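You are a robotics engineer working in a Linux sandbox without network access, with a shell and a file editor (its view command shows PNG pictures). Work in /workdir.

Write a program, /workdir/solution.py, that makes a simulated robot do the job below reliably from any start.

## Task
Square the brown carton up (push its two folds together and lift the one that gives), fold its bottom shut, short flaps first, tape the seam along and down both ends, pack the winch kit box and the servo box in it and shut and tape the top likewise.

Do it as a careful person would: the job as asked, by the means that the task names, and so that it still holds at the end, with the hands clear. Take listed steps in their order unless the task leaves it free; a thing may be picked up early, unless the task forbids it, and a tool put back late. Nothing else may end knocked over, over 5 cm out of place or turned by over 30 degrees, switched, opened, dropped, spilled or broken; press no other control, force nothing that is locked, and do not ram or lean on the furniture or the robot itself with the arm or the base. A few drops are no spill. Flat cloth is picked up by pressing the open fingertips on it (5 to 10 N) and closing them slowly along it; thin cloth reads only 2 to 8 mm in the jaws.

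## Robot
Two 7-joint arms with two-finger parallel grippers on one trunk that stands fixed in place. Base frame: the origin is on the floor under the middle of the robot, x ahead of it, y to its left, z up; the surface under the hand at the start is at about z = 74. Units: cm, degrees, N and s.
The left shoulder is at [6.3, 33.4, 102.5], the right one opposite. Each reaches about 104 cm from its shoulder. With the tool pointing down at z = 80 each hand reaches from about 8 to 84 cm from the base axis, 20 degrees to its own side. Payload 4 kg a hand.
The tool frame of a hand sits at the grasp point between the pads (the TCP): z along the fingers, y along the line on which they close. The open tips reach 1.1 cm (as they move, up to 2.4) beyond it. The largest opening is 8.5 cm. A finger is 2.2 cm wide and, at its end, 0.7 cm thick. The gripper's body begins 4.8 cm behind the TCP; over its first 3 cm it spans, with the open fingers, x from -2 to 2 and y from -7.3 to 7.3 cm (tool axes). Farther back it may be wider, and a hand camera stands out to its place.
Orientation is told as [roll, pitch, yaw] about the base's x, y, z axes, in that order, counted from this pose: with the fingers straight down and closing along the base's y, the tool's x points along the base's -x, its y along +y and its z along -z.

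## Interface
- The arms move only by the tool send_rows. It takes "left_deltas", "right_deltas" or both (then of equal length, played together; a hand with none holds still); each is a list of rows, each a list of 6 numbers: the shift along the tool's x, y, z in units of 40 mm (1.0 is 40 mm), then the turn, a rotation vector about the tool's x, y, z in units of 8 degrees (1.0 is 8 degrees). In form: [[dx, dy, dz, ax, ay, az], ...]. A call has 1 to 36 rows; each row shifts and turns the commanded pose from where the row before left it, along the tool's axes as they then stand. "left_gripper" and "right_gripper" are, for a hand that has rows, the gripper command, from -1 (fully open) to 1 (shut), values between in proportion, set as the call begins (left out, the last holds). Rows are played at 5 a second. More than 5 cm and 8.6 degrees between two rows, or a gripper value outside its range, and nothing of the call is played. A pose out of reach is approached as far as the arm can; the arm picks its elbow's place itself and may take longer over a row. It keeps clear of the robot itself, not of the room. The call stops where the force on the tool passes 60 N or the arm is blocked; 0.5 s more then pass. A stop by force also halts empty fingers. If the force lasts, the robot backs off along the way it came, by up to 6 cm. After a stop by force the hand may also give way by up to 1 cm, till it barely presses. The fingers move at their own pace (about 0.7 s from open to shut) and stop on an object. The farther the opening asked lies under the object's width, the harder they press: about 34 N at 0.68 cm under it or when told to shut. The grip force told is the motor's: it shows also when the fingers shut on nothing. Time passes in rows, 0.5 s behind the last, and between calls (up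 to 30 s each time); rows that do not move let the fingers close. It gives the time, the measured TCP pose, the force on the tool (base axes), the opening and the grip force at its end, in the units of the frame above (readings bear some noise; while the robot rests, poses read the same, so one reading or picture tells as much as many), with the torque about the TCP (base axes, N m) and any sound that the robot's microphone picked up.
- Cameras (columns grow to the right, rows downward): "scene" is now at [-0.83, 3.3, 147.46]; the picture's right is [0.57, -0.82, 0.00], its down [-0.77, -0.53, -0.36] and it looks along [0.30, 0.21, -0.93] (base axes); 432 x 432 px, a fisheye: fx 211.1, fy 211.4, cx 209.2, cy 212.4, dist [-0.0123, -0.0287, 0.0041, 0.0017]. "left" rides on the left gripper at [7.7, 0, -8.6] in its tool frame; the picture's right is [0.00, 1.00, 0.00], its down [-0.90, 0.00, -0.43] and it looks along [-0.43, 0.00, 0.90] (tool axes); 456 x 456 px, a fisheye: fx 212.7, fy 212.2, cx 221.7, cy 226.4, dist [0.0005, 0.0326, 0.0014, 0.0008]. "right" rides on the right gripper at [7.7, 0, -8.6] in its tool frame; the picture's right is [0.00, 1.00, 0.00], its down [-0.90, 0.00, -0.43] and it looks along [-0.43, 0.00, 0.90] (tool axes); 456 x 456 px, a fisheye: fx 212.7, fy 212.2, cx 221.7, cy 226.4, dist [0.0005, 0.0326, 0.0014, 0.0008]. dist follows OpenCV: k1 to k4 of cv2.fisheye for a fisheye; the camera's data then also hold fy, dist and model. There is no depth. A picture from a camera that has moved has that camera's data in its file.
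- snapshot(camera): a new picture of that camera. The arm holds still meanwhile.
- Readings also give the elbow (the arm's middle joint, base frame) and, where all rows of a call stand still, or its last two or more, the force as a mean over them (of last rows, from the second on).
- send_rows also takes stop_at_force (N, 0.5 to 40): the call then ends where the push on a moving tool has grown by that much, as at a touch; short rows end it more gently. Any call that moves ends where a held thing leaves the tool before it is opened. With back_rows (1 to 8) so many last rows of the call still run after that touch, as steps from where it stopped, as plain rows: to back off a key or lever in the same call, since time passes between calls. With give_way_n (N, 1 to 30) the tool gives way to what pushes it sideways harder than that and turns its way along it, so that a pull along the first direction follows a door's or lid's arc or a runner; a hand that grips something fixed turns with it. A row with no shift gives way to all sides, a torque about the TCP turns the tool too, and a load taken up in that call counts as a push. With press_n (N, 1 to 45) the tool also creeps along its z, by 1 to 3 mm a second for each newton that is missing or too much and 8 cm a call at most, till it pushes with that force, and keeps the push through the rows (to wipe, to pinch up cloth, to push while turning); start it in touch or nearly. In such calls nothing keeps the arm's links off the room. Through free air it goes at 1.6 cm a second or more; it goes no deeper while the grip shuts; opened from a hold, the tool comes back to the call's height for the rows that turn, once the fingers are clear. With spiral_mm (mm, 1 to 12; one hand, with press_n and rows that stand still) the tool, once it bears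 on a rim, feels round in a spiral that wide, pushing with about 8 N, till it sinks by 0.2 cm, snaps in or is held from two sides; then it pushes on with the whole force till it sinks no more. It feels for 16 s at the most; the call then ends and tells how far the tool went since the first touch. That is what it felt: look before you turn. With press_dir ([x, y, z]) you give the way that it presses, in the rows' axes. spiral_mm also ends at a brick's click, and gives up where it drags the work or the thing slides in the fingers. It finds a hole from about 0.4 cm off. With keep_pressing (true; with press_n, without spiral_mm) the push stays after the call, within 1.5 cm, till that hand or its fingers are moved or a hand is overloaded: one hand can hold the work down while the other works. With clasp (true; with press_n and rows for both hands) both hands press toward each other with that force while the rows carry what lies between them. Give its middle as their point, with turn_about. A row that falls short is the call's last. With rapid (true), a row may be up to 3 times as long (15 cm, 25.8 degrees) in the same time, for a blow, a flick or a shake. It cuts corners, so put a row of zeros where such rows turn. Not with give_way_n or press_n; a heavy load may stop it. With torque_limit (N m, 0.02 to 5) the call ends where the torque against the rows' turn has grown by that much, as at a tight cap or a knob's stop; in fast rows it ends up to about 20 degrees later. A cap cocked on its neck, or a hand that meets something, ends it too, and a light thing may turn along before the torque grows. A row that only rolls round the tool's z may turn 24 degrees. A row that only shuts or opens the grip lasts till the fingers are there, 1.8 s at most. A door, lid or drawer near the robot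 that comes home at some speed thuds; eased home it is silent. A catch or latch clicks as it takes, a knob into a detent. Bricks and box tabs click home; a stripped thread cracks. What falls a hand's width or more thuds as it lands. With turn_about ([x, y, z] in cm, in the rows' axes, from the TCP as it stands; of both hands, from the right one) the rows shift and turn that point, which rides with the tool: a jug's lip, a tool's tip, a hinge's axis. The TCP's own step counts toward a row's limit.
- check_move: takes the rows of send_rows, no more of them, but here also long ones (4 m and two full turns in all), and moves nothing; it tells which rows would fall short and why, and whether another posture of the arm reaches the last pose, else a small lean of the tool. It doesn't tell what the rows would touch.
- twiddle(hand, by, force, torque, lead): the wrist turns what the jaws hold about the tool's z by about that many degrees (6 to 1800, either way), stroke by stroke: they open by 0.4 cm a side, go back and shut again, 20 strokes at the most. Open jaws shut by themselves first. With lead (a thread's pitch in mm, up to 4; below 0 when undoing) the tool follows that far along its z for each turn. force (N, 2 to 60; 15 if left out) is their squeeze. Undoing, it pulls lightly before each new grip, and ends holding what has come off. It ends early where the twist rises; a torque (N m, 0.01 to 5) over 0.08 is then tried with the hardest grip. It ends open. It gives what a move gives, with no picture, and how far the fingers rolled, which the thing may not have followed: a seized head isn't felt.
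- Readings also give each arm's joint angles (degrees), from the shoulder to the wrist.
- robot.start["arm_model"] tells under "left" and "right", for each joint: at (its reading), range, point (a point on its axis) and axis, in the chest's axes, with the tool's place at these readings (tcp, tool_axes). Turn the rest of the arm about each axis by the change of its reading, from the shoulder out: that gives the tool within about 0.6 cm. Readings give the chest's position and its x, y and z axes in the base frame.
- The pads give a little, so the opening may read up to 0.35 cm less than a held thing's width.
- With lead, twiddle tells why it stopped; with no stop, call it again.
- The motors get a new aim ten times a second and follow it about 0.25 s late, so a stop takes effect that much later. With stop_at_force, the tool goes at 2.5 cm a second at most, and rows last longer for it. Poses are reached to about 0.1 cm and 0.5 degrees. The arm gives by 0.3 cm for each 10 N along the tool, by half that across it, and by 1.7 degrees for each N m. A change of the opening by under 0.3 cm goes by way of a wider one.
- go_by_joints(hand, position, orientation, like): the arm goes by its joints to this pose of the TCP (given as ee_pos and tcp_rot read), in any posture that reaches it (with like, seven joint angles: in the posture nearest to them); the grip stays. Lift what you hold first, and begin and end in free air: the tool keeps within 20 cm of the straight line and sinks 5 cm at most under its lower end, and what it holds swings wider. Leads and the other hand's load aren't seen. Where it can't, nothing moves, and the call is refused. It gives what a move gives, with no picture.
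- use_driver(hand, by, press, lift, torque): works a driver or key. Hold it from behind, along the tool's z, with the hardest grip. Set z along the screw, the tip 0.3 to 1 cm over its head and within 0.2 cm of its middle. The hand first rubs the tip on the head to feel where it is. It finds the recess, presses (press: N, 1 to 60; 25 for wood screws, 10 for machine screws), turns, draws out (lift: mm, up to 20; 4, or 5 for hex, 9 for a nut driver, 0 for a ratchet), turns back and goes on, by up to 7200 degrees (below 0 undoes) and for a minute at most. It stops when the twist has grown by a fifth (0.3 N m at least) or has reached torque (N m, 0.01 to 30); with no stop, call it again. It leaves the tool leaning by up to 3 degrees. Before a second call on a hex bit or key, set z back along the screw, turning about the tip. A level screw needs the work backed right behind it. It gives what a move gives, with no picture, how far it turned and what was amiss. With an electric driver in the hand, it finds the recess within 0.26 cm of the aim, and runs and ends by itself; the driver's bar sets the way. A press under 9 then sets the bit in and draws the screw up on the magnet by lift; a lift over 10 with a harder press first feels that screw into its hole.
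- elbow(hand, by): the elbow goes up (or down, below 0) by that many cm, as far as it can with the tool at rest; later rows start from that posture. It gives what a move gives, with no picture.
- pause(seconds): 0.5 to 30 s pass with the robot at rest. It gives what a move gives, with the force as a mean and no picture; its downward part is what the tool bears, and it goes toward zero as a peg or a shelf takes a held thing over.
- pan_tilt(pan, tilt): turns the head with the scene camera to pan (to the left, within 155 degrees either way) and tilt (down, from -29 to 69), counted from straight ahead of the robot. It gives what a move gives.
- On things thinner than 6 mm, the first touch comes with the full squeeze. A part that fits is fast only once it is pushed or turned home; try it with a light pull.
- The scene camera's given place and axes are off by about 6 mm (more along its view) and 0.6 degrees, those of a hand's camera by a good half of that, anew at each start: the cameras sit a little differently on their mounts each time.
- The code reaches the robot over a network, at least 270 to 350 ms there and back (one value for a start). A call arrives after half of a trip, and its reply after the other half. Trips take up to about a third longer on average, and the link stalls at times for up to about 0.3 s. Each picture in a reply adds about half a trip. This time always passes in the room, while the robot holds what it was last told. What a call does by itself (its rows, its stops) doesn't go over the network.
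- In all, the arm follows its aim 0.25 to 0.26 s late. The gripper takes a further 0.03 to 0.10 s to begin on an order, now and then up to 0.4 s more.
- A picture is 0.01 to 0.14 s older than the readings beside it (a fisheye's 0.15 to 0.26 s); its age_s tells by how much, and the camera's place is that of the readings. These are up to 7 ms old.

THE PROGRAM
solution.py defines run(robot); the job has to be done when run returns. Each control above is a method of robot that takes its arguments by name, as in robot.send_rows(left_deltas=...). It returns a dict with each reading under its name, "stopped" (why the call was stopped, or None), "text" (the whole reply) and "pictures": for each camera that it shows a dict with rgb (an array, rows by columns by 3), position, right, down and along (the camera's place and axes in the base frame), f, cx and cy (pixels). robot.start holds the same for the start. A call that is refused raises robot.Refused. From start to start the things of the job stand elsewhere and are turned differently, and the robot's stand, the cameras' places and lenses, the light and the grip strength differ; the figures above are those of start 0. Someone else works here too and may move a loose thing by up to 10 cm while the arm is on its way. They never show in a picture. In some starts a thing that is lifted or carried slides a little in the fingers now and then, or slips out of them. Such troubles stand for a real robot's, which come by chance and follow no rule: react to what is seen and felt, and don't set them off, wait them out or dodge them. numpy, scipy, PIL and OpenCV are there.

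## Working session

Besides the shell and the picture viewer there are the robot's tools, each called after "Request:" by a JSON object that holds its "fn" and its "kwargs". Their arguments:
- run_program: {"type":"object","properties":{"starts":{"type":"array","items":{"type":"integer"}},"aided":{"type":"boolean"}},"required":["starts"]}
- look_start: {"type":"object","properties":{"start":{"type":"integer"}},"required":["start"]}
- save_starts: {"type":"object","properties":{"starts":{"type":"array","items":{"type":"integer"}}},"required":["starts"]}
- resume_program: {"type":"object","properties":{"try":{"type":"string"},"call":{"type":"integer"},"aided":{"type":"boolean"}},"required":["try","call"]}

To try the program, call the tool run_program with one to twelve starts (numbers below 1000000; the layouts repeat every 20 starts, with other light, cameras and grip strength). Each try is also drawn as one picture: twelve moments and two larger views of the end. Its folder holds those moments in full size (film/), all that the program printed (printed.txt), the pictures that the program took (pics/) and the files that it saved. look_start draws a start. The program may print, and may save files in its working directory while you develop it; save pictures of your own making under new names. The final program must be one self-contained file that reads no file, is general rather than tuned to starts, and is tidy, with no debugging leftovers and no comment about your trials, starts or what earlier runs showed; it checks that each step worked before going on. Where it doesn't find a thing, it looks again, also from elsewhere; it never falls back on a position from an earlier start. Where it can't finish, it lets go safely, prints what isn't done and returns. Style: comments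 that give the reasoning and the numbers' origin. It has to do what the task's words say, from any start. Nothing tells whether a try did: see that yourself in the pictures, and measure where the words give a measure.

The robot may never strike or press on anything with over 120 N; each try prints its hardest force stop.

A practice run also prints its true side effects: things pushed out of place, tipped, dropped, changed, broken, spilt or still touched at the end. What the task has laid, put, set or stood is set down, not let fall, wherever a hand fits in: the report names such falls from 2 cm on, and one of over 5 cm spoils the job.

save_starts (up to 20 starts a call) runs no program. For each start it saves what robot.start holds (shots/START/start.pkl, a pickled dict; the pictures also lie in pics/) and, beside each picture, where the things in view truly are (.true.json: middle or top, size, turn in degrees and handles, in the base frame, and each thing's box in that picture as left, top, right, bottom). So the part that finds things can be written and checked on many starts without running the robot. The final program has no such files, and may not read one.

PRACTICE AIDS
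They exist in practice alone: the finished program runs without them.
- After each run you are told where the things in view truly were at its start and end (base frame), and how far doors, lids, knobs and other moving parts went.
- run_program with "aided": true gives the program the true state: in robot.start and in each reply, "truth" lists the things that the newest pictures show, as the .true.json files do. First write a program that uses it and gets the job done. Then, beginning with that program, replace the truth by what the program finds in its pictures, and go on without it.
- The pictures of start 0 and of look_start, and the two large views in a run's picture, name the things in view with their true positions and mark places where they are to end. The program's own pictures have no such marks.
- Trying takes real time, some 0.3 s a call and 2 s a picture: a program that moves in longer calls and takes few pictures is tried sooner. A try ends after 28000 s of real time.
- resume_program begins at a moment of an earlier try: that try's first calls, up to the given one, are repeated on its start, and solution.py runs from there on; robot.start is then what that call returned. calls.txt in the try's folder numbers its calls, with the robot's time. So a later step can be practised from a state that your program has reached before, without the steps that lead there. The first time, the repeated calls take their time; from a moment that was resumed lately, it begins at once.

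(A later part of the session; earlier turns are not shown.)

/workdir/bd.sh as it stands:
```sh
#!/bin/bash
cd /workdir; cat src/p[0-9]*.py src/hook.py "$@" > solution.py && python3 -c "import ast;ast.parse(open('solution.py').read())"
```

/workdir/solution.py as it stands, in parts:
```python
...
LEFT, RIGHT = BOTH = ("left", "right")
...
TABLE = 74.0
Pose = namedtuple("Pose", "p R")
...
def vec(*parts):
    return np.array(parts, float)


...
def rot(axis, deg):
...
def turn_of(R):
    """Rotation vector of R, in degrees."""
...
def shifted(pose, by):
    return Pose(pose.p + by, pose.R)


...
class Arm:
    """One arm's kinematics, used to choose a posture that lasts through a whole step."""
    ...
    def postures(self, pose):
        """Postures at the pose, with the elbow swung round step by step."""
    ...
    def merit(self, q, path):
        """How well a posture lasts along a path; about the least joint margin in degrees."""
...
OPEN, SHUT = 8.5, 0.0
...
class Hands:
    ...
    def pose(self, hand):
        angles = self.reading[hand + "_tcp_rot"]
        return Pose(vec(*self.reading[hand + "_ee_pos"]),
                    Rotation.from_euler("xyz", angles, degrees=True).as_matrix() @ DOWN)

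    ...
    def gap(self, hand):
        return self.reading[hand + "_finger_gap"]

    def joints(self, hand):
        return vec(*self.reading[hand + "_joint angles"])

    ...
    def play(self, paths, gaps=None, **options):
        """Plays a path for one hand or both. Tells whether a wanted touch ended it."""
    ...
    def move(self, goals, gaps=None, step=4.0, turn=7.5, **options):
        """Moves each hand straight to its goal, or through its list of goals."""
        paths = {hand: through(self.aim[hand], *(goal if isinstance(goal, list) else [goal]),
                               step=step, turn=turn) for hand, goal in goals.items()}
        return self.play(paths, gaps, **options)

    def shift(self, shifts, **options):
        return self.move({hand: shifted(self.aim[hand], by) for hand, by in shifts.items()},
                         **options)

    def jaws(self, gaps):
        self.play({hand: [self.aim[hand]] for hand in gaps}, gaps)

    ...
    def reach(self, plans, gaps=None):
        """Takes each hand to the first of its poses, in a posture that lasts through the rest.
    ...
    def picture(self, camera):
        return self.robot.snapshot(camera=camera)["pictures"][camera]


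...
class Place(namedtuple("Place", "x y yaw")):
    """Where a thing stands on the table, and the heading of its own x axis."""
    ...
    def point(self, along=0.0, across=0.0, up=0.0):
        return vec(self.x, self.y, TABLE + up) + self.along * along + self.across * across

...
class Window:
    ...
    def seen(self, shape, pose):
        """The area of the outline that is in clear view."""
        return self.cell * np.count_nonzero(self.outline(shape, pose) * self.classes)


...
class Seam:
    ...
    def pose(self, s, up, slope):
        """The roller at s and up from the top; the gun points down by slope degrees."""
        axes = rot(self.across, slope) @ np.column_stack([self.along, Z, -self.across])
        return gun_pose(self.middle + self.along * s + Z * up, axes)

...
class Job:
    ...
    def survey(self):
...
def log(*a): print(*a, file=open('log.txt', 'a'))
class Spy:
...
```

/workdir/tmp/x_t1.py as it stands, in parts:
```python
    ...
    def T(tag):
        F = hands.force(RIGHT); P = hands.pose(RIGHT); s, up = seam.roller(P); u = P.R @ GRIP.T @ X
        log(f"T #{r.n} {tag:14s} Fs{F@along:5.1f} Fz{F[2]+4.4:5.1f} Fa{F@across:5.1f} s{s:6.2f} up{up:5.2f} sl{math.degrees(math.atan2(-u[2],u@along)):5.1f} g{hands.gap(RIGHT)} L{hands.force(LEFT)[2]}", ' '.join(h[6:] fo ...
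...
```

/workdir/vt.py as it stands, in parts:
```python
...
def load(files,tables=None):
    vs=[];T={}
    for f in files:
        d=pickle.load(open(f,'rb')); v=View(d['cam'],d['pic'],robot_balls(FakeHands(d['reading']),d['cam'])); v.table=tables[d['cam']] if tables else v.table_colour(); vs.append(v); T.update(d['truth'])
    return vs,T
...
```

```bash
cd /workdir && cat > tmp/com.py <<'E'
import pickle,glob,numpy as np
from scipy.spatial.transform import Rotation
DOWN=np.diag([-1.,1,-1])
np.set_printoptions(precision=2,suppress=True,linewidth=200)
for d in sorted(glob.glob('runs/057*'))+glob.glob('runs/055_start12'):
    for f in sorted(glob.glob(d+'/v*.pkl')):
        v=pickle.load(open(f,'rb')); r=v['reading']
        if 1.9<r['right_finger_gap']<2.6 and v['cam']!='scene':
            R=Rotation.from_euler('xyz',r['right_tcp_rot'],degrees=True).as_matrix()@DOWN
            F=np.array(r['right_wrist_force']);T=np.array(r['right_ft_torque'])
            t=v['truth'].get('red tape gun')
            print(d[5:],f[-16:],'grip',r['right_grip_force'],'F',F,'Ttool',R.T@T,'g_tool',R.T@[0,0,-1], t and R.T@(np.array(t['centre'])-r['right_ee_pos']))
E
python3 tmp/com.py; grep -h -A0 REL runs/057_start{26,34,31}/log.txt | cut -c1-200
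```

```text
057_start21 1/v047__left.pkl grip 38.9 F [-0.4 -0.6 -4.5] Ttool [-0.07 -0.29  0.02] g_tool [ 0.29 -0.01  0.96] [ 4.69 -1.75 -0.7 ]
057_start21 /v049__right.pkl grip 39.2 F [ 0.1  0.9 -4.1] Ttool [0.01 0.01 0.11] g_tool [ 0.96  0.   -0.3 ] [ 4.66 -1.74 -0.72]
057_start21 /v052__right.pkl grip 38.0 F [ 0.  -1.  -4.2] Ttool [0.08 0.05 0.12] g_tool [ 0.96 -0.   -0.29] [ 4.64 -1.74 -0.68]
057_start22 2/v050__left.pkl grip 44.8 F [-0.5 -0.3 -3.9] Ttool [-0.03 -0.28  0.03] g_tool [0.29 0.   0.96] [ 4.41 -1.76 -0.48]
057_start22 /v052__right.pkl grip 44.6 F [ 1.1  0.7 -4.2] Ttool [-0.01  0.03  0.05] g_tool [ 0.96  0.01 -0.3 ] [ 4.38 -1.71 -0.55]
057_start22 /v055__right.pkl grip 44.2 F [ 1.2  0.2 -4. ] Ttool [0.02 0.05 0.11] g_tool [ 0.96  0.01 -0.3 ] [ 4.33 -1.68 -0.6 ]
057_start23 3/v048__left.pkl grip 42.5 F [-0.3  0.3 -4.3] Ttool [-0.08 -0.29  0.03] g_tool [ 0.29 -0.    0.96] [ 4.78 -1.74 -0.29]
057_start23 /v050__right.pkl grip 43.2 F [ 0.6  0.  -4.1] Ttool [-0.03  0.08  0.08] g_tool [ 0.96  0.01 -0.29] [ 4.8  -1.72 -0.29]
057_start23 /v053__right.pkl grip 42.7 F [ 0.7  1.2 -4.2] Ttool [ 0.03 -0.04  0.07] g_tool [ 0.96  0.01 -0.29] [ 4.68 -1.72 -0.39]
057_start25 5/v047__left.pkl grip 30.2 F [-0.5  0.3 -4.2] Ttool [-0.04 -0.29  0.03] g_tool [ 0.29 -0.    0.96] [ 4.86 -1.71 -0.49]
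057_start25 /v049__right.pkl grip 29.6 F [ 0.  -0.4 -5.1] Ttool [0.05 0.05 0.06] g_tool [ 0.96  0.   -0.29] [ 4.84 -1.69 -0.47]
057_start25 /v052__right.pkl grip 30.1 F [ 0.5  0.4 -5.1] Ttool [0.01 0.02 0.12] g_tool [ 0.96  0.   -0.29] [ 4.82 -1.74 -0.53]
057_start26 6/v053__left.pkl grip 23.9 F [-0.3 -0.4 -4.6] Ttool [-0.12 -0.29 -0.01] g_tool [0.3  0.   0.95] [ 4.82 -1.71 -0.41]
057_start26 /v055__right.pkl grip 23.8 F [-0.3  0.4 -4. ] Ttool [0.08 0.16 0.09] g_tool [ 0.96 -0.01 -0.29] [ 5.79 -1.77  1.25]
057_start26 /v058__right.pkl grip 23.9 F [ 0.7  0.9 -4.2] Ttool [0.01 0.14 0.08] g_tool [ 0.96  0.   -0.29] [ 5.7  -1.74  1.19]
057_start27 7/v048__left.pkl grip 45.0 F [ 0.7  0.1 -4.6] Ttool [-0.05 -0.3   0.01] g_tool [0.29 0.   0.96] [ 4.63 -1.75 -0.65]
057_start27 /v050__right.pkl grip 44.5 F [-1.4  1.4 -4.7] Ttool [ 0.08 -0.03  0.1 ] g_tool [ 0.96  0.   -0.29] [ 4.61 -1.84 -0.83]
057_start27 /v053__right.pkl grip 44.7 F [ 0.2  0.5 -3.3] Ttool [0.07 0.03 0.08] g_tool [ 0.96  0.   -0.29] [ 4.59 -1.68 -0.69]
057_start28 8/v047__left.pkl grip 31.0 F [ 0.3 -0.6 -3.2] Ttool [-0.07 -0.29  0.03] g_tool [0.29 0.   0.96] [ 4.82 -1.78 -0.76]
057_start28 /v049__right.pkl grip 30.7 F [-0.4 -0.1 -4.1] Ttool [0.01 0.02 0.06] g_tool [ 0.96  0.01 -0.29] [ 4.78 -1.72 -0.8 ]
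057_start28 /v052__right.pkl grip 30.7 F [ 0.2  0.3 -3.2] Ttool [0.01 0.05 0.08] g_tool [ 0.96  0.01 -0.3 ] [ 4.73 -1.73 -0.73]
057_start29 9/v049__left.pkl grip 36.9 F [-0.2  0.1 -3.8] Ttool [-0.09 -0.36  0.04] g_tool [0.3  0.   0.96] [ 4.87 -1.79 -0.66]
057_start29 /v051__right.pkl grip 36.4 F [-0.5  0.9 -3.6] Ttool [ 0.08 -0.03  0.12] g_tool [ 0.96  0.   -0.29] [ 4.86 -1.66 -0.72]
057_start29 /v054__right.pkl grip 36.6 F [-0.7 -1.6 -3.9] Ttool [0.05 0.01 0.08] g_tool [ 0.96 -0.   -0.3 ] [ 4.85 -1.74 -0.69]
057_start30 0/v049__left.pkl grip 44.9 F [-0.6 -0.5 -4.6] Ttool [-0.08 -0.32  0.  ] g_tool [0.29 0.   0.96] [ 4.36 -1.77 -0.54]
057_start30 /v051__right.pkl grip 44.8 F [ 0.4 -0.8 -4.4] Ttool [0.03 0.01 0.06] g_tool [ 0.96  0.01 -0.29] [ 4.34 -1.67 -0.49]
057_start30 /v054__right.pkl grip 44.7 F [-1.1  0.  -3.6] Ttool [0.01 0.04 0.07] g_tool [ 0.95  0.01 -0.3 ] [ 4.33 -1.75 -0.52]
057_start31 1/v050__left.pkl grip 27.7 F [ 0.3 -0.7 -4.1] Ttool [-0.06 -0.31  0.07] g_tool [0.29 0.   0.96] [ 4.56 -1.76 -0.41]
057_start31 /v052__right.pkl grip 27.9 F [-0.2  0.1 -4.2] Ttool [0.   0.06 0.11] g_tool [ 0.96  0.01 -0.29] [ 4.64 -1.71 -0.34]
057_start31 /v055__right.pkl grip 27.8 F [-0.1 -0.5 -4.3] Ttool [0.03 0.01 0.08] g_tool [ 0.95  0.01 -0.3 ] [ 4.56 -1.81 -0.41]
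057_start33 3/v049__left.pkl grip 32.3 F [-0.1  1.2 -4.3] Ttool [-0.09 -0.3   0.03] g_tool [0.29 0.   0.96] [ 4.68 -1.79 -0.61]
057_start33 /v051__right.pkl grip 33.0 F [ 0.1  0.  -3.9] Ttool [0.07 0.04 0.05] g_tool [ 0.96  0.01 -0.3 ] [ 4.66 -1.71 -0.74]
057_start33 /v054__right.pkl grip 33.0 F [ 0.   0.3 -3.6] Ttool [0.02 0.08 0.07] g_tool [ 0.96  0.01 -0.29] [ 4.69 -1.72 -0.73]
057_start34 4/v049__left.pkl grip 20.1 F [-0.8 -0.4 -4. ] Ttool [-0.04 -0.26  0.03] g_tool [0.29 0.   0.96] [ 4.97 -1.76  4.97]
057_start34 /v051__right.pkl grip 19.5 F [-1.3  0.5 -4.3] Ttool [0.04 0.21 0.11] g_tool [ 0.96 -0.   -0.29] [ 5.52 -1.77  3.85]
057_start34 /v054__right.pkl grip 19.4 F [ 0.1  0.3 -4.1] Ttool [0.02 0.22 0.1 ] g_tool [ 0.96  0.01 -0.29] [ 5.92 -1.73  2.69]
055_start12 128_s08_left.pkl grip 40.3 F [-0.6  0.1 -4.4] Ttool [-0.05 -0.32  0.03] g_tool [ 0.29 -0.    0.96] [ 4.64 -1.71 -0.75]
055_start12 305_s17_left.pkl grip 40.2 F [-0.2 -0.1 -4.8] Ttool [-0.08 -0.27  0.01] g_tool [ 0.29 -0.01  0.96] [ 4.68 -1.7  -0.33]
REL 44s winch grip (array([1.2, 0. , 1.9]), [40.1, 3.6, 76.2], -173.0, 0) g 5.53 24.2
REL 49s winch top (array([1.1, 0. , 2. ]), [44.1, 13.0, 98.1], -173.0, 1) g 5.53 23.4
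REL 56s winch back (array([ 1.1, -0. ,  1.8]), [39.9, 3.5, 83.1], -173.0, 1) g 5.53 23.6
--
REL 83s servo grip (array([1.4, 0. , 1.6]), [41.9, 13.3, 75.8], 91.0, 0) g 4.97 23.5
REL 87s servo top (array([1.1, 0. , 3.8]), [42.9, 12.1, 96.1], 92.0, 35) g 4.91 23.8
REL 94s servo back (array([ 1. , -0.1,  3.8]), [41.8, 14.0, 80.6], 92.0, 35) g 4.91 23.6
--
REL 98s servo after (array([1. , 0. , 3.9]), [41.8, 13.9, 77.6], 92.0, 35) g 4.91 23.5
--
REL 133s red t top (array([ 5.8, -1.8,  1.2]), [51.7, -10.0, 119.6], 103.0, 111) g 2.22 23.8
REL 147s red t later (array([ 5.7, -1.7,  1.2]), [51.7, -10.0, 119.8], 102.0, 111) g 2.22 23.9
--
REL 52s winch grip (array([1.4, 0. , 1.9]), [37.0, 18.2, 76.2], 114.0, 0) g 5.54 20.3
REL 56s winch top (array([ 1.4, -0. ,  1.8]), [39.2, 11.8, 98.2], 114.0, 1) g 5.54 19.8
REL 63s winch back (array([ 1.5, -0. ,  1.8]), [36.9, 18.2, 83.3], 114.0, 1) g 5.54 19.2
--
REL 84s servo grip (array([ 1.3, -0. ,  1.6]), [49.4, 14.4, 75.8], -34.0, 0) g 4.91 20.0
REL 88s servo top (array([1.2, 0. , 1.6]), [39.7, 12.2, 98.5], -34.0, 0) g 4.91 19.8
REL 96s servo back (array([ 1.2, -0. ,  1.8]), [49.4, 14.4, 82.6], -34.0, 4) g 4.91 19.7
--
REL 134s red t top (array([ 5.5, -1.8,  3.8]), [46.3, -7.7, 120.6], 102.0, 137) g 2.23 19.5
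REL 148s red t later (array([ 5.9, -1.7,  2.7]), [46.5, -8.6, 120.2], 101.0, 126) g 2.23 19.4
--
REL 157s red t after (array([-7. ,  3.7, 16.7]), [29.7, -52.5, 76.9], 24.0, 0) g 0.01 16.3
--
REL 43s winch grip (array([1.4, 0.1, 2.2]), [44.3, 12.8, 76.2], 60.0, 0) g 5.54 27.6
REL 47s winch top (array([1.4, 0.1, 2.2]), [43.8, 14.2, 97.6], 61.0, 0) g 5.54 27.7
REL 54s winch back (array([1.4, 0. , 2.1]), [44.3, 13.1, 82.9], 61.0, 0) g 5.54 27.8
--
REL 86s servo grip (array([ 1.2, -0. ,  1.9]), [62.8, 25.0, 75.8], 70.0, 0) g 4.95 27.3
REL 91s servo top (array([ 1.3, -0. ,  1.9]), [42.5, 11.8, 98.1], 70.0, 0) g 4.95 27.9
REL 99s servo back (array([1.2, 0. , 1.9]), [62.7, 25.0, 82.7], 70.0, 0) g 4.95 27.0
--
REL 144s red t top (array([ 4.6, -1.7, -0.3]), [51.9, -12.1, 120.5], 83.0, 91) g 2.2 27.9
REL 158s red t later (array([ 4.6, -1.8, -0.4]), [51.7, -12.1, 120.7], 90.0, 92) g 2.2 27.8
```

```bash
cd /workdir && python3 - <<'E'
import pickle,glob
v=pickle.load(open(sorted(glob.glob('runs/057_start26/v*.pkl'))[0],'rb'))
for k,t in v['truth'].items():
    if 'gun' in k or 'tape' in k: print(k,t)
E
ls shots | head -40; cat runs/057_start34/printed.txt | head
```

```text
red tape gun {'name': 'red tape gun', 'centre': [47.4, -53.1, 76.9], 'size': [30.7, 12.5, 5.8], 'yaw': 0.0, 'tilt': 0, 'foot_top_z': [74.0, 79.8], 'handles': [[38.0, -54.8, 76.9]]}
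0
1
10
11
12
13
14
15
16
17
18
19
2
3
4
5
6
7
8
9
```

```bash
cd /workdir
python3 - <<'E'
import pickle,cv2,numpy as np,glob
a=[pickle.load(open(f,'rb'))['pic']['rgb'] for f in ['runs/057_start26/v046__right.pkl','runs/057_start27/v050__right.pkl','runs/057_start26/v055__right.pkl']]
a[0]=cv2.resize(a[0][100:328,110:338],(456,456),interpolation=cv2.INTER_CUBIC)
cv2.imwrite('tmp/a.png',np.hstack(a)[...,::-1])
E
ls runs/055_start12/film | head -20
```

```text
00_0s.png
01_68s.png
02_105s.png
03_186s.png
04_270s.png
05_431s.png
06_516s.png
07_603s.png
08_670s.png
09_743s.png
10_806s.png
11_885s.png
```

View /workdir/tmp/a.png

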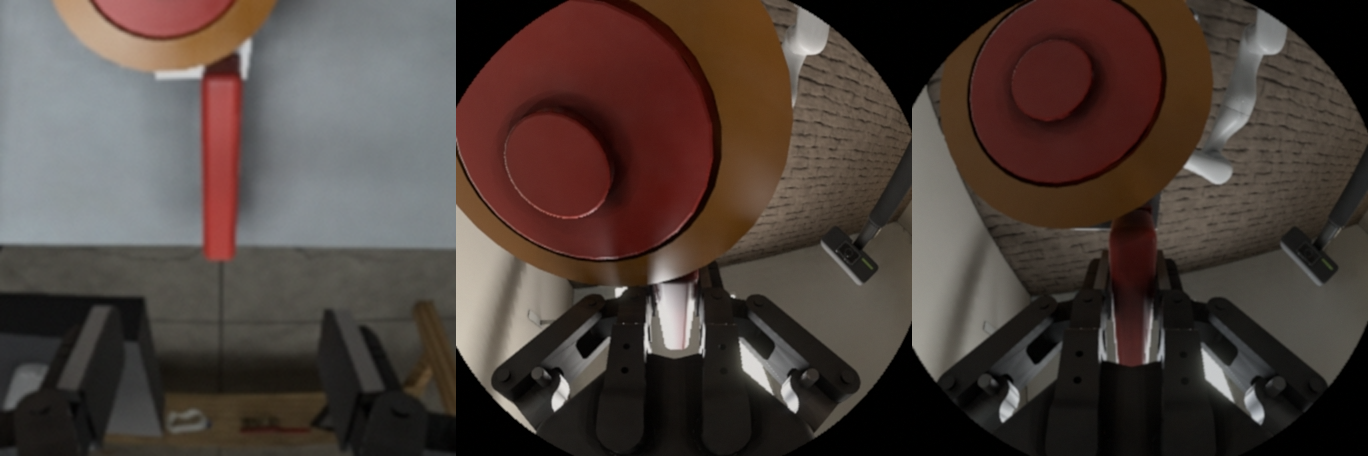

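```bash
cd /workdir && cat > tmp/x_cap.py <<'E'

VARS = [(17, -4.8, 3.6), (17, -4.5, 4.4), (17, -4.8, 2.8), (0, -4.2, 3.6), (35, -5.2, 3.4), (48, -5.6, 3.2), (-30, -5.0, 3.0)]
def cap_poses(gun, v):
    d, u, z = v
    grip = DOWN @ rot(Y, d) @ (rot(Z, 180) if d >= 0 else np.eye(3)); g = vec(u, -1.7, z)
    R0 = rot(Z, gun.yaw); P = vec(14.5, -6.2, 0.2)
    def at(point, axes): return Pose(point - axes @ (P - g), axes @ grip)
    p0 = gun.point(*P); goal = rot(Z, 0) @ rot(Y, 30) @ rot(X, 90); tw = turn_of(R0.T @ goal); n = np.linalg.norm(tw)
    path = [at(p0 + (vec(58, -42, TABLE + 0.2) - p0) * k + Z * (0.1 + 0.7 * k ** 2), R0 @ rot(tw / n, n * k)) for k in np.linspace(0, 1, 24)]
    return Pose(gun.point(*g), R0 @ grip), path, grip, g
def run(robot):
    r = Spy(robot); r.verbose = False; job = Job(r); hands = job.hands
    job.survey()
    def truth():
        hands.picture('scene'); t = r.seen['red tape gun']; return t
    for v in VARS:
        try:
            t = truth(); gun = Place(*t['centre'][:2], t['yaw'])
            grasp, path, grip, g = cap_poses(gun, v)
            log('VAR', v, t['centre'], t['yaw'], t['tilt'])
            hands.reach({RIGHT: [shifted(grasp, 9 * Z), grasp] + path[::4] + path[-1:]}, {RIGHT: 5})
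            hands.move({RIGHT: shifted(grasp, 4 * Z)})
            if hands.move({RIGHT: grasp}, step=0.5, stop_at_force=5): log('  touched', hands.pose(RIGHT).p - grasp.p)
            hands.jaws({RIGHT: SHUT}); out = f"  grip {r.last['right_grip_force']} gap {hands.gap(RIGHT)} tors:"
            for a in (1.0, 2.0, 3.5):
                hands.play({RIGHT: [Pose(grasp.p, rot(gun.across, a) @ grasp.R)] * 4})
                out += f" {vec(*r.last['right_ft_torque']) @ gun.across:.2f}"
            log(out)
            hands.jaws({RIGHT: 4}); hands.move({RIGHT: grasp}); hands.jaws({RIGHT: SHUT}); hands.loaded.add(RIGHT)
            hands.play({RIGHT: [shifted(p, 0 * Z) for p in path]})
            hands.shift({RIGHT: 1.5 * Z}, step=0.5)
            t = truth(); P = hands.pose(RIGHT); rel = grip @ P.R.T @ (vec(*t['centre']) - P.p) + g
            log('  up: middle in nominal gun axes', np.round(rel, 1), 'tilt', t['tilt'], 'q', np.round(hands.joints(RIGHT)))
            hands.shift({RIGHT: -3 * Z}, step=0.3, stop_at_force=2)
            top = hands.aim[RIGHT]; out = '  pry:'
            for k in range(14):
                hands.shift({RIGHT: -0.15 * Z}); hands.play({RIGHT: [hands.aim[RIGHT]] * 2})
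                out += f" {-r.last['right_ft_torque'][1]:.2f}/{hands.gap(RIGHT):.2f}"
                if hands.gap(RIGHT) > 2.4: break
            log(out)
            hands.move({RIGHT: shifted(top, 0.5 * Z)}, step=0.3)
            t = truth(); P = hands.pose(RIGHT); rel = grip @ P.R.T @ (vec(*t['centre']) - P.p) + g
            log('  after', np.round(rel, 1), 'tilt', t['tilt'], hands.gap(RIGHT))
            hands.move({RIGHT: path[::-1] + [grasp]})
        except Trouble as e:
            log('  TROUBLE', e)
        hands.loaded.clear(); hands.jaws({RIGHT: 5}); hands.shift({RIGHT: 9 * Z})
E
./bd.sh tmp/x_cap.py && cat > tmp/k.py <<'E'
import pickle,sys
exec(open('/workdir/solution.py').read())
st=pickle.load(open('/workdir/shots/12/start.pkl','rb')); arm=Arm(st,RIGHT)
for gun in (Place(47,-53,0),Place(48,-48,20),Place(40,-50,10)):
  for v in VARS:
    grasp,path,grip,g=cap_poses(gun,v)
    ps=[shifted(grasp,9*Z),grasp]+path[::2]
    best=max(((arm.merit(q,ps),tuple(np.round(q))) for q in arm.postures(ps[0])),default=None)
    print(gun,v,best)
E
python3 tmp/k.py; grep -h 'TRUE survey' runs/057_start{34,26,31,25}/log.txt | cut -c1-200
```

```text
Place(x=47, y=-53, yaw=0) (17, -4.8, 3.6) (np.float64(3.381809043448939), (np.float64(-58.0), np.float64(54.0), np.float64(-62.0), np.float64(90.0), np.float64(46.0), np.float64(84.0), np.float64(-13.0)))
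Place(x=47, y=-53, yaw=0) (17, -4.5, 4.4) (np.float64(1.5325453870570982), (np.float64(-58.0), np.float64(54.0), np.float64(-62.0), np.float64(89.0), np.float64(46.0), np.float64(85.0), np.float64(-13.0)))
Place(x=47, y=-53, yaw=0) (17, -4.8, 2.8) (np.float64(4.520696651281241), (np.float64(-55.0), np.float64(50.0), np.float64(-52.0), np.float64(90.0), np.float64(41.0), np.float64(79.0), np.float64(-8.0)))
Place(x=47, y=-53, yaw=0) (0, -4.2, 3.6) (np.float64(20.485157939378766), (np.float64(-54.0), np.float64(33.0), np.float64(-34.0), np.float64(105.0), np.float64(24.0), np.float64(49.0), np.float64(8.0)))
Place(x=47, y=-53, yaw=0) (35, -5.2, 3.4) (np.float64(-15.821352954848066), (np.float64(-49.0), np.float64(66.0), np.float64(-63.0), np.float64(74.0), np.float64(50.0), np.float64(107.0), np.float64(-14.0)))
Place(x=47, y=-53, yaw=0) (48, -5.6, 3.2) (np.float64(-28.917186705232638), (np.float64(-39.0), np.float64(67.0), np.float64(-44.0), np.float64(63.0), np.float64(41.0), np.float64(114.0), np.float64(-5.0)))
Place(x=47, y=-53, yaw=0) (-30, -5.0, 3.0) (np.float64(11.55188042153236), (np.float64(-95.0), np.float64(49.0), np.float64(-74.0), np.float64(130.0), np.float64(85.0), np.float64(27.0), np.float64(142.0)))
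Place(x=48, y=-48, yaw=20) (17, -4.8, 3.6) (np.float64(2.978397331147093), (np.float64(-53.0), np.float64(55.0), np.float64(-65.0), np.float64(92.0), np.float64(52.0), np.float64(86.0), np.float64(-4.0)))
Place(x=48, y=-48, yaw=20) (17, -4.5, 4.4) (np.float64(1.1247239316350743), (np.float64(-53.0), np.float64(54.0), np.float64(-66.0), np.float64(91.0), np.float64(51.0), np.float64(87.0), np.float64(-4.0)))
Place(x=48, y=-48, yaw=20) (17, -4.8, 2.8) (np.float64(4.19666224197973), (np.float64(-53.0), np.float64(55.0), np.float64(-65.0), np.float64(93.0), np.float64(52.0), np.float64(85.0), np.float64(-5.0)))
Place(x=48, y=-48, yaw=20) (0, -4.2, 3.6) (np.float64(19.91626526096306), (np.float64(-52.0), np.float64(35.0), np.float64(-39.0), np.float64(105.0), np.float64(28.0), np.float64(51.0), np.float64(19.0)))
Place(x=48, y=-48, yaw=20) (35, -5.2, 3.4) (np.float64(-16.23982196725524), (np.float64(-42.0), np.float64(66.0), np.float64(-66.0), np.float64(79.0), np.float64(56.0), np.float64(108.0), np.float64(-7.0)))
Place(x=48, y=-48, yaw=20) (48, -5.6, 3.2) (np.float64(-29.34296487360828), (np.float64(-31.0), np.float64(65.0), np.float64(-47.0), np.float64(70.0), np.float64(49.0), np.float64(112.0), np.float64(1.0)))
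Place(x=48, y=-48, yaw=20) (-30, -5.0, 3.0) (np.float64(17.312868752845773), (np.float64(-59.0), np.float64(27.0), np.float64(-18.0), np.float64(125.0), np.float64(-53.0), np.float64(24.0), np.float64(-68.0)))
Place(x=40, y=-50, yaw=10) (17, -4.8, 3.6) (np.float64(3.4338404343570375), (np.float64(-66.0), np.float64(52.0), np.float64(-70.0), np.float64(105.0), np.float64(50.0), np.float64(82.0), np.float64(-13.0)))
Place(x=40, y=-50, yaw=10) (17, -4.5, 4.4) (np.float64(1.7001090671676735), (np.float64(-66.0), np.float64(51.0), np.float64(-71.0), np.float64(104.0), np.float64(50.0), np.float64(83.0), np.float64(-13.0)))
Place(x=40, y=-50, yaw=10) (17, -4.8, 2.8) (np.float64(4.816356099834763), (np.float64(-63.0), np.float64(47.0), np.float64(-61.0), np.float64(106.0), np.float64(46.0), np.float64(75.0), np.float64(-9.0)))
Place(x=40, y=-50, yaw=10) (0, -4.2, 3.6) (np.float64(20.004506798714118), (np.float64(-66.0), np.float64(29.0), np.float64(-45.0), np.float64(117.0), np.float64(29.0), np.float64(45.0), np.float64(14.0)))
Place(x=40, y=-50, yaw=10) (35, -5.2, 3.4) (np.float64(-15.477711339229813), (np.float64(-55.0), np.float64(64.0), np.float64(-71.0), np.float64(93.0), np.float64(53.0), np.float64(105.0), np.float64(-19.0)))
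Place(x=40, y=-50, yaw=10) (48, -5.6, 3.2) (np.float64(-27.70534725004066), (np.float64(-47.0), np.float64(68.0), np.float64(-62.0), np.float64(85.0), np.float64(50.0), np.float64(113.0), np.float64(-17.0)))
Place(x=40, y=-50, yaw=10) (-30, -5.0, 3.0) (np.float64(5.062826439508854), (np.float64(-79.0), np.float64(23.0), np.float64(-27.0), np.float64(137.0), np.float64(-63.0), np.float64(19.0), np.float64(-56.0)))
TRUE survey backW=178 | bro [43.9, -7.2, 74.2] y-89 t0 | red [46.9, -45.5, 76.9] y10 t0 | win [36.8, 18.1, 76.2] y114 t0 | ser [49.4, 14.4, 75.8] y-34 t0 
TRUE survey backW=178 | red [47.4, -53.1, 76.9] y0 t0 | win [40.1, 3.4, 76.2] y-172 t0 | ser [41.7, 13.4, 75.8] y92 t0 
TRUE survey backW=178 | bro [49.5, -6.0, 74.2] y-90 t0 | red [50.5, -46.4, 76.9] y0 t0 | win [44.1, 12.8, 76.2] y60 t0 | ser [62.6, 25.0, 75.8] y70 t0 
TRUE survey | bro [44.7, 0.0, 74.2] y-77 t0 | red [43.3, -35.1, 76.9] y14 t0 | win [33.9, 19.9, 76.2] y39 t0 | ser [47.7, 33.0, 75.8] y-143 t0 
```

```bash
cd /workdir && python3 - <<'E'
s=open('tmp/x_cap.py').read()
s=s.replace("def cap_poses(gun, v):","def cap_poses(gun, v, yaw=-20, to=(62, -40), sl=25):").replace("rot(Z, 0) @ rot(Y, 30)","rot(Z, yaw) @ rot(Y, sl)").replace("vec(58, -42, TABLE + 0.2)","vec(*to, TABLE + 0.2)")
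s=s.replace("{-r.last['right_ft_torque'][1]:.2f}","{vec(*r.last['right_ft_torque']) @ (hands.aim[RIGHT].R @ grip.T @ Z):.2f}")
open('tmp/x_cap.py','w').write(s)
E
./bd.sh tmp/x_cap.py && cat > tmp/k.py <<'E'
import pickle,sys
exec(open('/workdir/solution.py').read())
st=pickle.load(open('/workdir/shots/12/start.pkl','rb')); arm=Arm(st,RIGHT)
gun=Place(47,-50,5)
for v in VARS[:1]+VARS[4:]:
  for yaw in (-15,0,15):
   for to in ((66,-42),(66,-30)):
    for sl in (25,40):
     grasp,path,grip,g=cap_poses(gun,v,yaw,to,sl)
     ps=[shifted(grasp,9*Z),grasp]+path[::3]+path[-1:]
     best=max(((round(arm.merit(q,ps),1),tuple(np.round(q).astype(int).tolist())) for q in arm.postures(ps[0])),default=None)
     print(v,yaw,to,sl,best)
E
python3 tmp/k.py
```

```text
(17, -4.8, 3.6) -15 (66, -42) 25 (np.float64(15.3), (-32, 38, -16, 93, 18, 67, 14))
(17, -4.8, 3.6) -15 (66, -42) 40 (np.float64(13.2), (-38, 39, -26, 93, 23, 69, 8))
(17, -4.8, 3.6) -15 (66, -30) 25 (np.float64(22.9), (-20, 36, 3, 94, 6, 65, 24))
(17, -4.8, 3.6) -15 (66, -30) 40 (np.float64(22.6), (-26, 37, -6, 94, 12, 66, 19))
(17, -4.8, 3.6) 0 (66, -42) 25 (np.float64(-5.9), (-58, 59, -71, 92, 52, 89, -18))
(17, -4.8, 3.6) 0 (66, -42) 40 (np.float64(-8.2), (-60, 64, -80, 92, 58, 95, -23))
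(17, -4.8, 3.6) 0 (66, -30) 25 (np.float64(11.6), (-38, 39, -26, 93, 23, 69, 8))
(17, -4.8, 3.6) 0 (66, -30) 40 (np.float64(10.4), (-44, 42, -35, 93, 29, 72, 3))
(17, -4.8, 3.6) 15 (66, -42) 25 (-inf, (20, 70, 92, 96, -53, 93, 82))
(17, -4.8, 3.6) 15 (66, -42) 40 (-inf, (20, 70, 92, 96, -53, 93, 82))
(17, -4.8, 3.6) 15 (66, -30) 25 (np.float64(-13.1), (-58, 59, -71, 92, 52, 89, -18))
(17, -4.8, 3.6) 15 (66, -30) 40 (np.float64(-16.7), (-60, 70, -88, 92, 63, 102, -27))
(35, -5.2, 3.4) -15 (66, -42) 25 (np.float64(-1.7), (-41, 57, -45, 78, 39, 97, -5))
(35, -5.2, 3.4) -15 (66, -42) 40 (np.float64(-6.3), (-44, 61, -55, 78, 44, 102, -10))
(35, -5.2, 3.4) -15 (66, -30) 25 (np.float64(9.7), (-27, 49, -15, 78, 22, 89, 10))
(35, -5.2, 3.4) -15 (66, -30) 40 (np.float64(6.4), (-32, 51, -25, 78, 27, 91, 5))
(35, -5.2, 3.4) 0 (66, -42) 25 (-inf, (17, 77, 90, 81, -44, 103, 74))
(35, -5.2, 3.4) 0 (66, -42) 40 (-inf, (17, 77, 90, 81, -44, 103, 74))
(35, -5.2, 3.4) 0 (66, -30) 25 (np.float64(-6.6), (-44, 61, -55, 78, 44, 102, -10))
(35, -5.2, 3.4) 0 (66, -30) 40 (np.float64(-10.2), (-47, 65, -64, 77, 50, 107, -15))
(35, -5.2, 3.4) 15 (66, -42) 25 (-inf, (17, 77, 90, 81, -44, 103, 74))
(35, -5.2, 3.4) 15 (66, -42) 40 (-inf, (17, 77, 90, 81, -44, 103, 74))
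(35, -5.2, 3.4) 15 (66, -30) 25 (-inf, (17, 77, 90, 81, -44, 103, 74))
(35, -5.2, 3.4) 15 (66, -30) 40 (-inf, (17, 77, 90, 81, -44, 103, 74))
(48, -5.6, 3.2) -15 (66, -42) 25 (np.float64(-19.0), (-36, 66, -45, 67, 41, 112, -6))
(48, -5.6, 3.2) -15 (66, -42) 40 (np.float64(-25.6), (-36, 66, -45, 67, 41, 112, -6))
(48, -5.6, 3.2) -15 (66, -30) 25 (np.float64(-1.4), (-28, 60, -25, 68, 30, 105, 5))
(48, -5.6, 3.2) -15 (66, -30) 40 (np.float64(-7.4), (-36, 66, -45, 67, 41, 112, -6))
(48, -5.6, 3.2) 0 (66, -42) 25 (-inf, (14, 86, 93, 70, -41, 114, 73))
(48, -5.6, 3.2) 0 (66, -42) 40 (-inf, (14, 86, 93, 70, -41, 114, 73))
(48, -5.6, 3.2) 0 (66, -30) 25 (np.float64(-25.0), (-36, 66, -45, 67, 41, 112, -6))
(48, -5.6, 3.2) 0 (66, -30) 40 (np.float64(-29.1), (-36, 66, -45, 67, 41, 112, -6))
(48, -5.6, 3.2) 15 (66, -42) 25 (-inf, (14, 86, 93, 70, -41, 114, 73))
(48, -5.6, 3.2) 15 (66, -42) 40 (-inf, (14, 86, 93, 70, -41, 114, 73))
(48, -5.6, 3.2) 15 (66, -30) 25 (-inf, (14, 86, 93, 70, -41, 114, 73))
(48, -5.6, 3.2) 15 (66, -30) 40 (-inf, (14, 86, 93, 70, -41, 114, 73))
(-30, -5.0, 3.0) -15 (66, -42) 25 (np.float64(10.2), (-92, 45, -70, 131, 81, 22, 147))
(-30, -5.0, 3.0) -15 (66, -42) 40 (np.float64(10.3), (-94, 51, -77, 131, 85, 30, 145))
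(-30, -5.0, 3.0) -15 (66, -30) 25 (np.float64(10.2), (-92, 45, -70, 131, 81, 22, 147))
(-30, -5.0, 3.0) -15 (66, -30) 40 (np.float64(10.3), (-94, 51, -77, 131, 85, 30, 145))
(-30, -5.0, 3.0) 0 (66, -42) 25 (np.float64(10.2), (-92, 45, -70, 131, 81, 22, 147))
(-30, -5.0, 3.0) 0 (66, -42) 40 (np.float64(10.3), (-94, 51, -77, 131, 85, 30, 145))
(-30, -5.0, 3.0) 0 (66, -30) 25 (np.float64(10.2), (-92, 45, -70, 131, 81, 22, 147))
(-30, -5.0, 3.0) 0 (66, -30) 40 (np.float64(10.2), (-92, 45, -70, 131, 81, 22, 147))
(-30, -5.0, 3.0) 15 (66, -42) 25 (np.float64(10.2), (-92, 45, -70, 131, 81, 22, 147))
(-30, -5.0, 3.0) 15 (66, -42) 40 (np.float64(10.2), (-92, 45, -70, 131, 81, 22, 147))
(-30, -5.0, 3.0) 15 (66, -30) 25 (np.float64(10.2), (-92, 45, -70, 131, 81, 22, 147))
(-30, -5.0, 3.0) 15 (66, -30) 40 (np.float64(10.3), (-94, 51, -77, 131, 85, 30, 145))
```

```bash
cd /workdir && sed -i 's/yaw=-20, to=(62, -40), sl=25/yaw=-20, to=(64, -34), sl=25/' tmp/x_cap.py && ./bd.sh tmp/x_cap.py
```

```text
(no output)
```

Request:
{"fn": "run_program", "kwargs": {"starts": [34,31], "aided": true}}

```text
start 34: the program ran to its end; ended at 472 s after 294 calls; force stops 1, the hardest at 60 N; side effects: none; picture: runs/058_start34/film.png
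truly, at the start (base frame, cm): brown carton middle [43.9, -7.2, 74.2], turned -89.0 degrees; winch kit box middle [36.8, 18.1, 76.2], turned 114.0 degrees; brown carton inside top [39.4, -7.2, 81.8], turned -89.0 degrees; servo box middle [49.4, 14.4, 75.8], turned -34.0 degrees; brown carton back wall middle [44.1, -22.2, 75.1], turned to 178.0 degrees (shut 90.0, open 0.0); brown carton back bottom flap middle [35.2, -22.3, 75.1], turned to 0.0 degrees (shut 90.0, open 0.0); brown carton back top flap middle [53.0, -22.0, 75.1], turned to 0.0 degrees (shut 90.0, open 0.0); brown carton left wall middle [43.8, -3.7, 74.8], turned to 2.0 degrees (shut 90.0, open 0.0); brown carton front bottom flap middle [35.0, -7.3, 74.2], turned to 0.0 degrees (shut 90.0, open 0.0); brown carton left bottom flap middle [35.4, -3.8, 74.8], turned to 0.0 degrees (shut 90.0, open 0.0); brown carton front top flap middle [52.8, -7.0, 74.2], turned to 0.0 degrees (shut 90.0, open 0.0); brown carton left top flap middle [52.3, -3.5, 74.8], turned to 0.0 degrees (shut 90.0, open 0.0); carton leaflet middle [70.9, -12.9, 87.3], turned -84.0 degrees; teal club t-shirt middle [75.1, 28.1, 77.8]; red tape gun middle [46.9, -45.5, 76.9], turned 10.0 degrees
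truly, at the end (base frame, cm): winch kit box middle [36.8, 18.1, 76.2], turned 114.0 degrees; brown carton inside top [39.2, -7.5, 82.2], turned -90.0 degrees; servo box middle [49.4, 14.4, 75.8], turned -34.0 degrees; red tape gun middle [50.7, -30.0, 77.7], turned -18.0 degrees; brown carton back wall middle [43.7, -22.3, 74.9], turned to 178.0 degrees (shut 90.0, open 0.0); brown carton back top flap middle [52.6, -22.2, 74.9], turned to 0.4 degrees (shut 90.0, open 0.0); brown carton back bottom flap middle [34.8, -22.3, 74.9], turned to 0.1 degrees (shut 90.0, open 0.0); brown carton front top flap middle [52.5, -7.2, 74.6], turned to 0.4 degrees (shut 90.0, open 0.0); brown carton front bottom flap middle [34.7, -7.3, 74.6], turned to 0.2 degrees (shut 90.0, open 0.0); brown carton left wall middle [43.6, -3.8, 75.3], turned to 2.0 degrees (shut 90.0, open 0.0); brown carton left top flap middle [52.1, -3.7, 75.3], turned to -0.1 degrees (shut 90.0, open 0.0); brown carton left bottom flap middle [35.1, -3.8, 75.3], turned to 0.1 degrees (shut 90.0, open 0.0); carton leaflet middle [72.1, -12.1, 87.3], turned -81.0 degrees; teal club t-shirt middle [75.4, -60.7, 77.5]
truly, parts that move: brown carton back wall turns from 90 (shut) to 0 (open) degrees: 178 at the start, 178 to 178 on the way, 178 at the end; brown carton back bottom flap turns from 90 (shut) to 0 (open) degrees: 0 at the start, 0 to 0.1 on the way, 0.1 at the end; brown carton back top flap turns from 90 (shut) to 0 (open) degrees: 0 at the start, 0 to 0.4 on the way, 0.4 at the end; brown carton left wall turns from 90 (shut) to 0 (open) degrees: 2 at the start, 2 to 2 on the way, 2 at the end; brown carton front bottom flap turns from 90 (shut) to 0 (open) degrees: 0 at the start, 0 to 0.2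 on the way, 0.2 at the end; brown carton left bottom flap turns from 90 (shut) to 0 (open) degrees: 0 at the start, 0 to 0.2 on the way, 0.1 at the end; brown carton front top flap turns from 90 (shut) to 0 (open) degrees: 0 at the start, 0 to 0.5 on the way, 0.4 at the end; brown carton left top flap turns from 90 (shut) to 0 (open) degrees: 0 at the start, -0.1 to 0.2 on the way, -0.1 at the end

start 31: the program crashed; ended at 389 s after 241 calls; force stops 0; side effects: none; picture: runs/058_start31/film.png
truly, at the start (base frame, cm): brown carton middle [49.5, -6.0, 74.2], turned -90.0 degrees; winch kit box middle [44.1, 12.8, 76.2], turned 60.0 degrees; brown carton inside top [45.0, -6.0, 81.8], turned -90.0 degrees; servo box middle [62.6, 25.0, 75.8], turned 70.0 degrees; brown carton back wall middle [49.5, -21.0, 75.1], turned to 178.0 degrees (shut 90.0, open 0.0); brown carton back top flap middle [58.4, -21.0, 75.1], turned to 0.0 degrees (shut 90.0, open 0.0); brown carton back bottom flap middle [40.6, -21.0, 75.1], turned to 0.0 degrees (shut 90.0, open 0.0); brown carton front top flap middle [58.4, -6.0, 74.2], turned to 0.0 degrees (shut 90.0, open 0.0); brown carton left wall middle [49.5, -2.5, 74.8], turned to 2.0 degrees (shut 90.0, open 0.0); brown carton left top flap middle [58.0, -2.5, 74.8], turned to 0.0 degrees (shut 90.0, open 0.0); brown carton front bottom flap middle [40.6, -6.0, 74.2], turned to 0.0 degrees (shut 90.0, open 0.0); brown carton left bottom flap middle [41.0, -2.5, 74.8], turned to 0.0 degrees (shut 90.0, open 0.0); carton leaflet middle [77.5, -13.5, 87.3], turned -90.0 degrees; red tape gun middle [50.5, -46.4, 76.9], turned 0.0 degrees; teal club t-shirt middle [80.1, 28.2, 77.8]
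truly, at the end (base frame, cm): brown carton middle [49.3, -5.3, 74.6], turned -91.0 degrees; winch kit box middle [44.1, 12.8, 76.2], turned 60.0 degrees; brown carton inside top [44.9, -5.5, 82.2], turned -91.0 degrees; servo box middle [62.6, 25.0, 75.8], turned 70.0 degrees; red tape gun middle [58.6, -27.3, 77.8], turned -46.0 degrees; brown carton back top flap middle [57.9, -20.6, 74.9], turned to 0.4 degrees (shut 90.0, open 0.0); brown carton back wall middle [49.0, -20.4, 74.9], turned to 178.0 degrees (shut 90.0, open 0.0); brown carton right wall middle [48.9, -23.9, 74.2], turned to 2.0 degrees (shut 90.0, open 0.0); brown carton back bottom flap middle [40.1, -20.1, 75.0], turned to -0.1 degrees (shut 90.0, open 0.0); brown carton front top flap middle [58.2, -5.6, 74.6], turned to 0.7 degrees (shut 90.0, open 0.0); brown carton left top flap middle [57.9, -2.1, 75.4], turned to -0.3 degrees (shut 90.0, open 0.0); brown carton left wall middle [49.4, -1.9, 75.3], turned to 2.0 degrees (shut 90.0, open 0.0); carton leaflet middle [77.5, -13.5, 87.3], turned -90.0 degrees; brown carton front bottom flap middle [40.5, -5.1, 74.6], turned to 0.1 degrees (shut 90.0, open 0.0); brown carton left bottom flap middle [40.9, -1.7, 75.3], turned to 0.0 degrees (shut 90.0, open 0.0)
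truly, parts that move: brown carton back wall turns from 90 (shut) to 0 (open) degrees: 178 at the start, 178 to 178 on the way, 178 at the end; brown carton back top flap turns from 90 (shut) to 0 (open) degrees: 0 at the start, -0.1 to 0.4 on the way, 0.4 at the end; brown carton back bottom flap turns from 90 (shut) to 0 (open) degrees: 0 at the start, -0.1 to 0 on the way, -0.1 at the end; brown carton front top flap turns from 90 (shut) to 0 (open) degrees: 0 at the start, 0 to 0.7 on the way, 0.7 at the end; brown carton left wall turns from 90 (shut) to 0 (open) degrees: 2 at the start, 2 to 2 on the way, 2 at the end; brown carton left top flap turns from 90 (shut) to 0 (open) degrees: 0 at the start, -0.3 to 0 on the way, -0.3 at the end; brown carton front bottom flap turns from 90 (shut) to 0 (open) degrees: 0 at the start, 0 to 0.1 on the way, 0.1 at the end; brown carton left bottom flap turns from 90 (shut) to 0 (open) degrees: 0 at the start, 0 to 0 on the way, 0 at the end
Traceback (most recent call last):
  File "solution.py", line 1511, in run
    hands.loaded.clear(); hands.jaws({RIGHT: 5}); hands.shift({RIGHT: 9 * Z})
                                                  ~~~~~~~~~~~^^^^^^^^^^^^^^^^
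  File "solution.py", line 313, in shift
    return self.move({hand: shifted(self.aim[hand], by) for hand, by in shifts.items()},
           ~~~~~~~~~^^^^^^^^^^^^^^^^^^^^^^^^^^^^^^^^^^^^^^^^^^^^^^^^^^^^^^^^^^^^^^^^^^^^
  File "solution.py", line 310, in move
    return self.play(paths, gaps, **options)
           ~~~~~~~~~^^^^^^^^^^^^^^^^^^^^^^^^
  File "solution.py", line 290, in play
    raise Trouble(f"the {hand} hand fell {miss:.0f} cm short")
<run_path>.Trouble: the right hand fell 3 cm short
```

```bash
cd /workdir; for d in runs/058*; do echo $d; grep -v '^  #' $d/log.txt | cut -c1-260; done
```

```text
runs/058_start31
VAR (17, -4.8, 3.6) [50.5, -46.4, 76.9] 0.0 0
  grip 27.9 gap 2.19 tors: -0.29 0.27 -0.18
  up: middle in nominal gun axes [-0.4  0.   2.8] tilt 90 q [-53.  77. -26.  90. -46.  88.  38.]
  pry: 0.26/2.22 0.47/2.22 0.62/2.22 0.94/2.22 0.95/2.26 1.01/2.26 0.97/2.28 1.04/2.28 1.02/2.32 1.05/2.32 1.04/2.38 1.06/2.38 1.07/2.40 1.12/2.40
  after [-0.3  0.1  2.8] tilt 90 2.2
VAR (17, -4.5, 4.4) [50.2, -46.5, 76.9] 0.0 0
  grip 28.1 gap 2.19 tors: 0.11 -0.37 -0.23
  up: middle in nominal gun axes [0.  0.  2.8] tilt 90 q [-53.  77. -25.  88. -46.  90.  38.]
  pry: 0.14/2.19 0.13/2.19 0.39/2.19 0.49/2.19 0.62/2.19 0.78/2.19 0.89/2.19 0.94/2.24 1.02/2.24 1.05/2.29 1.00/2.30 1.01/2.30 1.10/2.37 1.02/2.37
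  after [0.  0.1 2.8] tilt 90 2.18
VAR (17, -4.8, 2.8) [50.1, -46.4, 76.9] 0.0 0
  grip 27.0 gap 2.2 tors: -0.22 0.02 -0.28
  up: middle in nominal gun axes [0.1 0.  2.8] tilt 90 q [-53.  78. -27.  90. -46.  87.  38.]
  pry: 0.22/2.20 0.35/2.20 0.51/2.20 0.66/2.20 0.90/2.20 0.86/2.20 0.95/2.25 0.99/2.25 1.04/2.29 1.03/2.29 1.05/2.31 1.04/2.31 1.03/2.35 1.13/2.39
  after [0.2 0.  2.8] tilt 91 2.19
VAR (0, -4.2, 3.6) [50.2, -46.4, 76.9] 0.0 0
  grip 28.0 gap 2.2 tors: 0.06 -0.39 -0.28
  up: middle in nominal gun axes [-0.   0.1  2.8] tilt 90 q [-64.  74. -34. 105. -50.  67.  43.]
  pry: 0.21/2.18 0.34/2.18 0.57/2.18 0.73/2.18 0.89/2.18 0.96/2.22 0.98/2.26 0.93/2.26 0.98/2.26 0.97/2.32 0.99/2.36 0.97/2.36 1.01/2.41
  after [0.  0.  2.9] tilt 90 2.2
VAR (35, -5.2, 3.4) [50.1, -46.3, 76.9] 0.0 0
  touched [-0.01 -0.2   0.11]
  grip 28.4 gap 2.23 tors: -0.43 -1.42 -2.04
  up: middle in nominal gun axes [ 0.1 -0.   2.7] tilt 90 q [-46.  86. -31.  71. -38. 105.  29.]
  TROUBLE stopped in row 1 (right hand): the arm was blocked (forearm on something outside); the commanded pose is now the measured one
VAR (48, -5.6, 3.2) [58.2, -27.0, 77.8] -45.0 2
  touched [0.11 0.15 3.61]
  TROUBLE the right hand fell 3 cm short
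runs/058_start34
VAR (17, -4.8, 3.6) [46.9, -45.5, 76.9] 10.0 0
  grip 19.9 gap 2.19 tors: -0.18 -0.07 0.01
  up: middle in nominal gun axes [-0.1  0.   2.7] tilt 91 q [-53.  77. -26.  89. -46.  89.  38.]
  pry: 0.09/2.19 0.18/2.19 0.25/2.19 0.33/2.19 0.61/2.19 0.62/2.19 0.64/2.25 0.71/2.25 0.72/2.30 0.74/2.30 0.76/2.32 0.73/2.32 0.77/2.36 0.71/2.38
  after [-0.1 -0.   2.8] tilt 90 2.18
VAR (17, -4.5, 4.4) [46.7, -45.5, 76.9] 10.0 0
  grip 19.8 gap 2.21 tors: -0.09 -0.08 -0.00
  up: middle in nominal gun axes [-0.1 -0.   2.6] tilt 90 q [-53.  77. -25.  88. -46.  90.  38.]
  pry: -0.09/2.19 0.19/2.19 0.34/2.19 0.43/2.19 0.65/2.19 0.70/2.25 0.76/2.25 0.74/2.27 0.75/2.33 0.74/2.33 0.74/2.33 0.75/2.37 0.78/2.38 0.81/2.38
  after [-0.1  0.   2.7] tilt 90 2.21
VAR (17, -4.8, 2.8) [46.5, -45.4, 76.9] 10.0 0
  grip 19.3 gap 2.18 tors: -0.20 -0.18 -0.13
  up: middle in nominal gun axes [-0.1 -0.   2.7] tilt 91 q [-53.  78. -27.  90. -46.  87.  38.]
  pry: 0.18/2.19 0.28/2.19 0.52/2.19 0.67/2.19 0.67/2.19 0.75/2.23 0.77/2.29 0.73/2.29 0.75/2.31 0.78/2.31 0.81/2.37 0.77/2.37 0.79/2.40 0.85/2.40
  after [-0.   0.   2.6] tilt 91 2.22
VAR (0, -4.2, 3.6) [46.3, -45.3, 76.9] 10.0 0
  grip 19.1 gap 2.21 tors: -0.26 -0.21 -0.02
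  up: middle in nominal gun axes [-0.1  0.   2.4] tilt 90 q [-64.  73. -33. 106. -51.  67.  43.]
  pry: 0.16/2.20 0.26/2.20 0.46/2.20 0.63/2.20 0.72/2.23 0.69/2.23 0.72/2.27 0.70/2.27 0.70/2.30 0.68/2.39 0.75/2.39 0.76/2.41
  after [-0.   0.   2.4] tilt 90 2.21
VAR (35, -5.2, 3.4) [46.3, -45.1, 76.9] 10.0 0
  grip 19.7 gap 2.21 tors: -0.79 -1.06 -1.66
  up: middle in nominal gun axes [-0.  -0.   2.6] tilt 91 q [-46.  87. -32.  71. -37. 104.  29.]
  TROUBLE stopped in row 1 (right hand): the arm was blocked (forearm on something outside); the commanded pose is now the measured one
VAR (48, -5.6, 3.2) [49.7, -30.1, 77.7] -17.0 2
  touched [-0.13  0.07  3.76]
  TROUBLE stopped in row 3 (right hand): the force on the tool passed its limit at 60 N (the readings are from after the stop); the commanded pose is now the measured one
VAR (-30, -5.0, 3.0) [50.7, -30.1, 77.7] -18.0 2
  touched [ 0.07 -0.06  0.3 ]
  grip 19.3 gap 2.27 tors: -0.22 -0.25 -0.30
  up: middle in nominal gun axes [0.  0.1 3.2] tilt 89 q [-90.  97. -74. 136. 141.   9.  32.]
  pry: 0.13/2.20 0.25/2.20 0.31/2.20 0.51/2.20 0.64/2.20 0.70/2.24 0.77/2.24 0.85/2.24 0.90/2.28 0.82/2.30 0.87/2.30 0.86/2.35 0.86/2.35 0.90/2.38
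  after [0.2 0.  3.2] tilt 90 2.21
```

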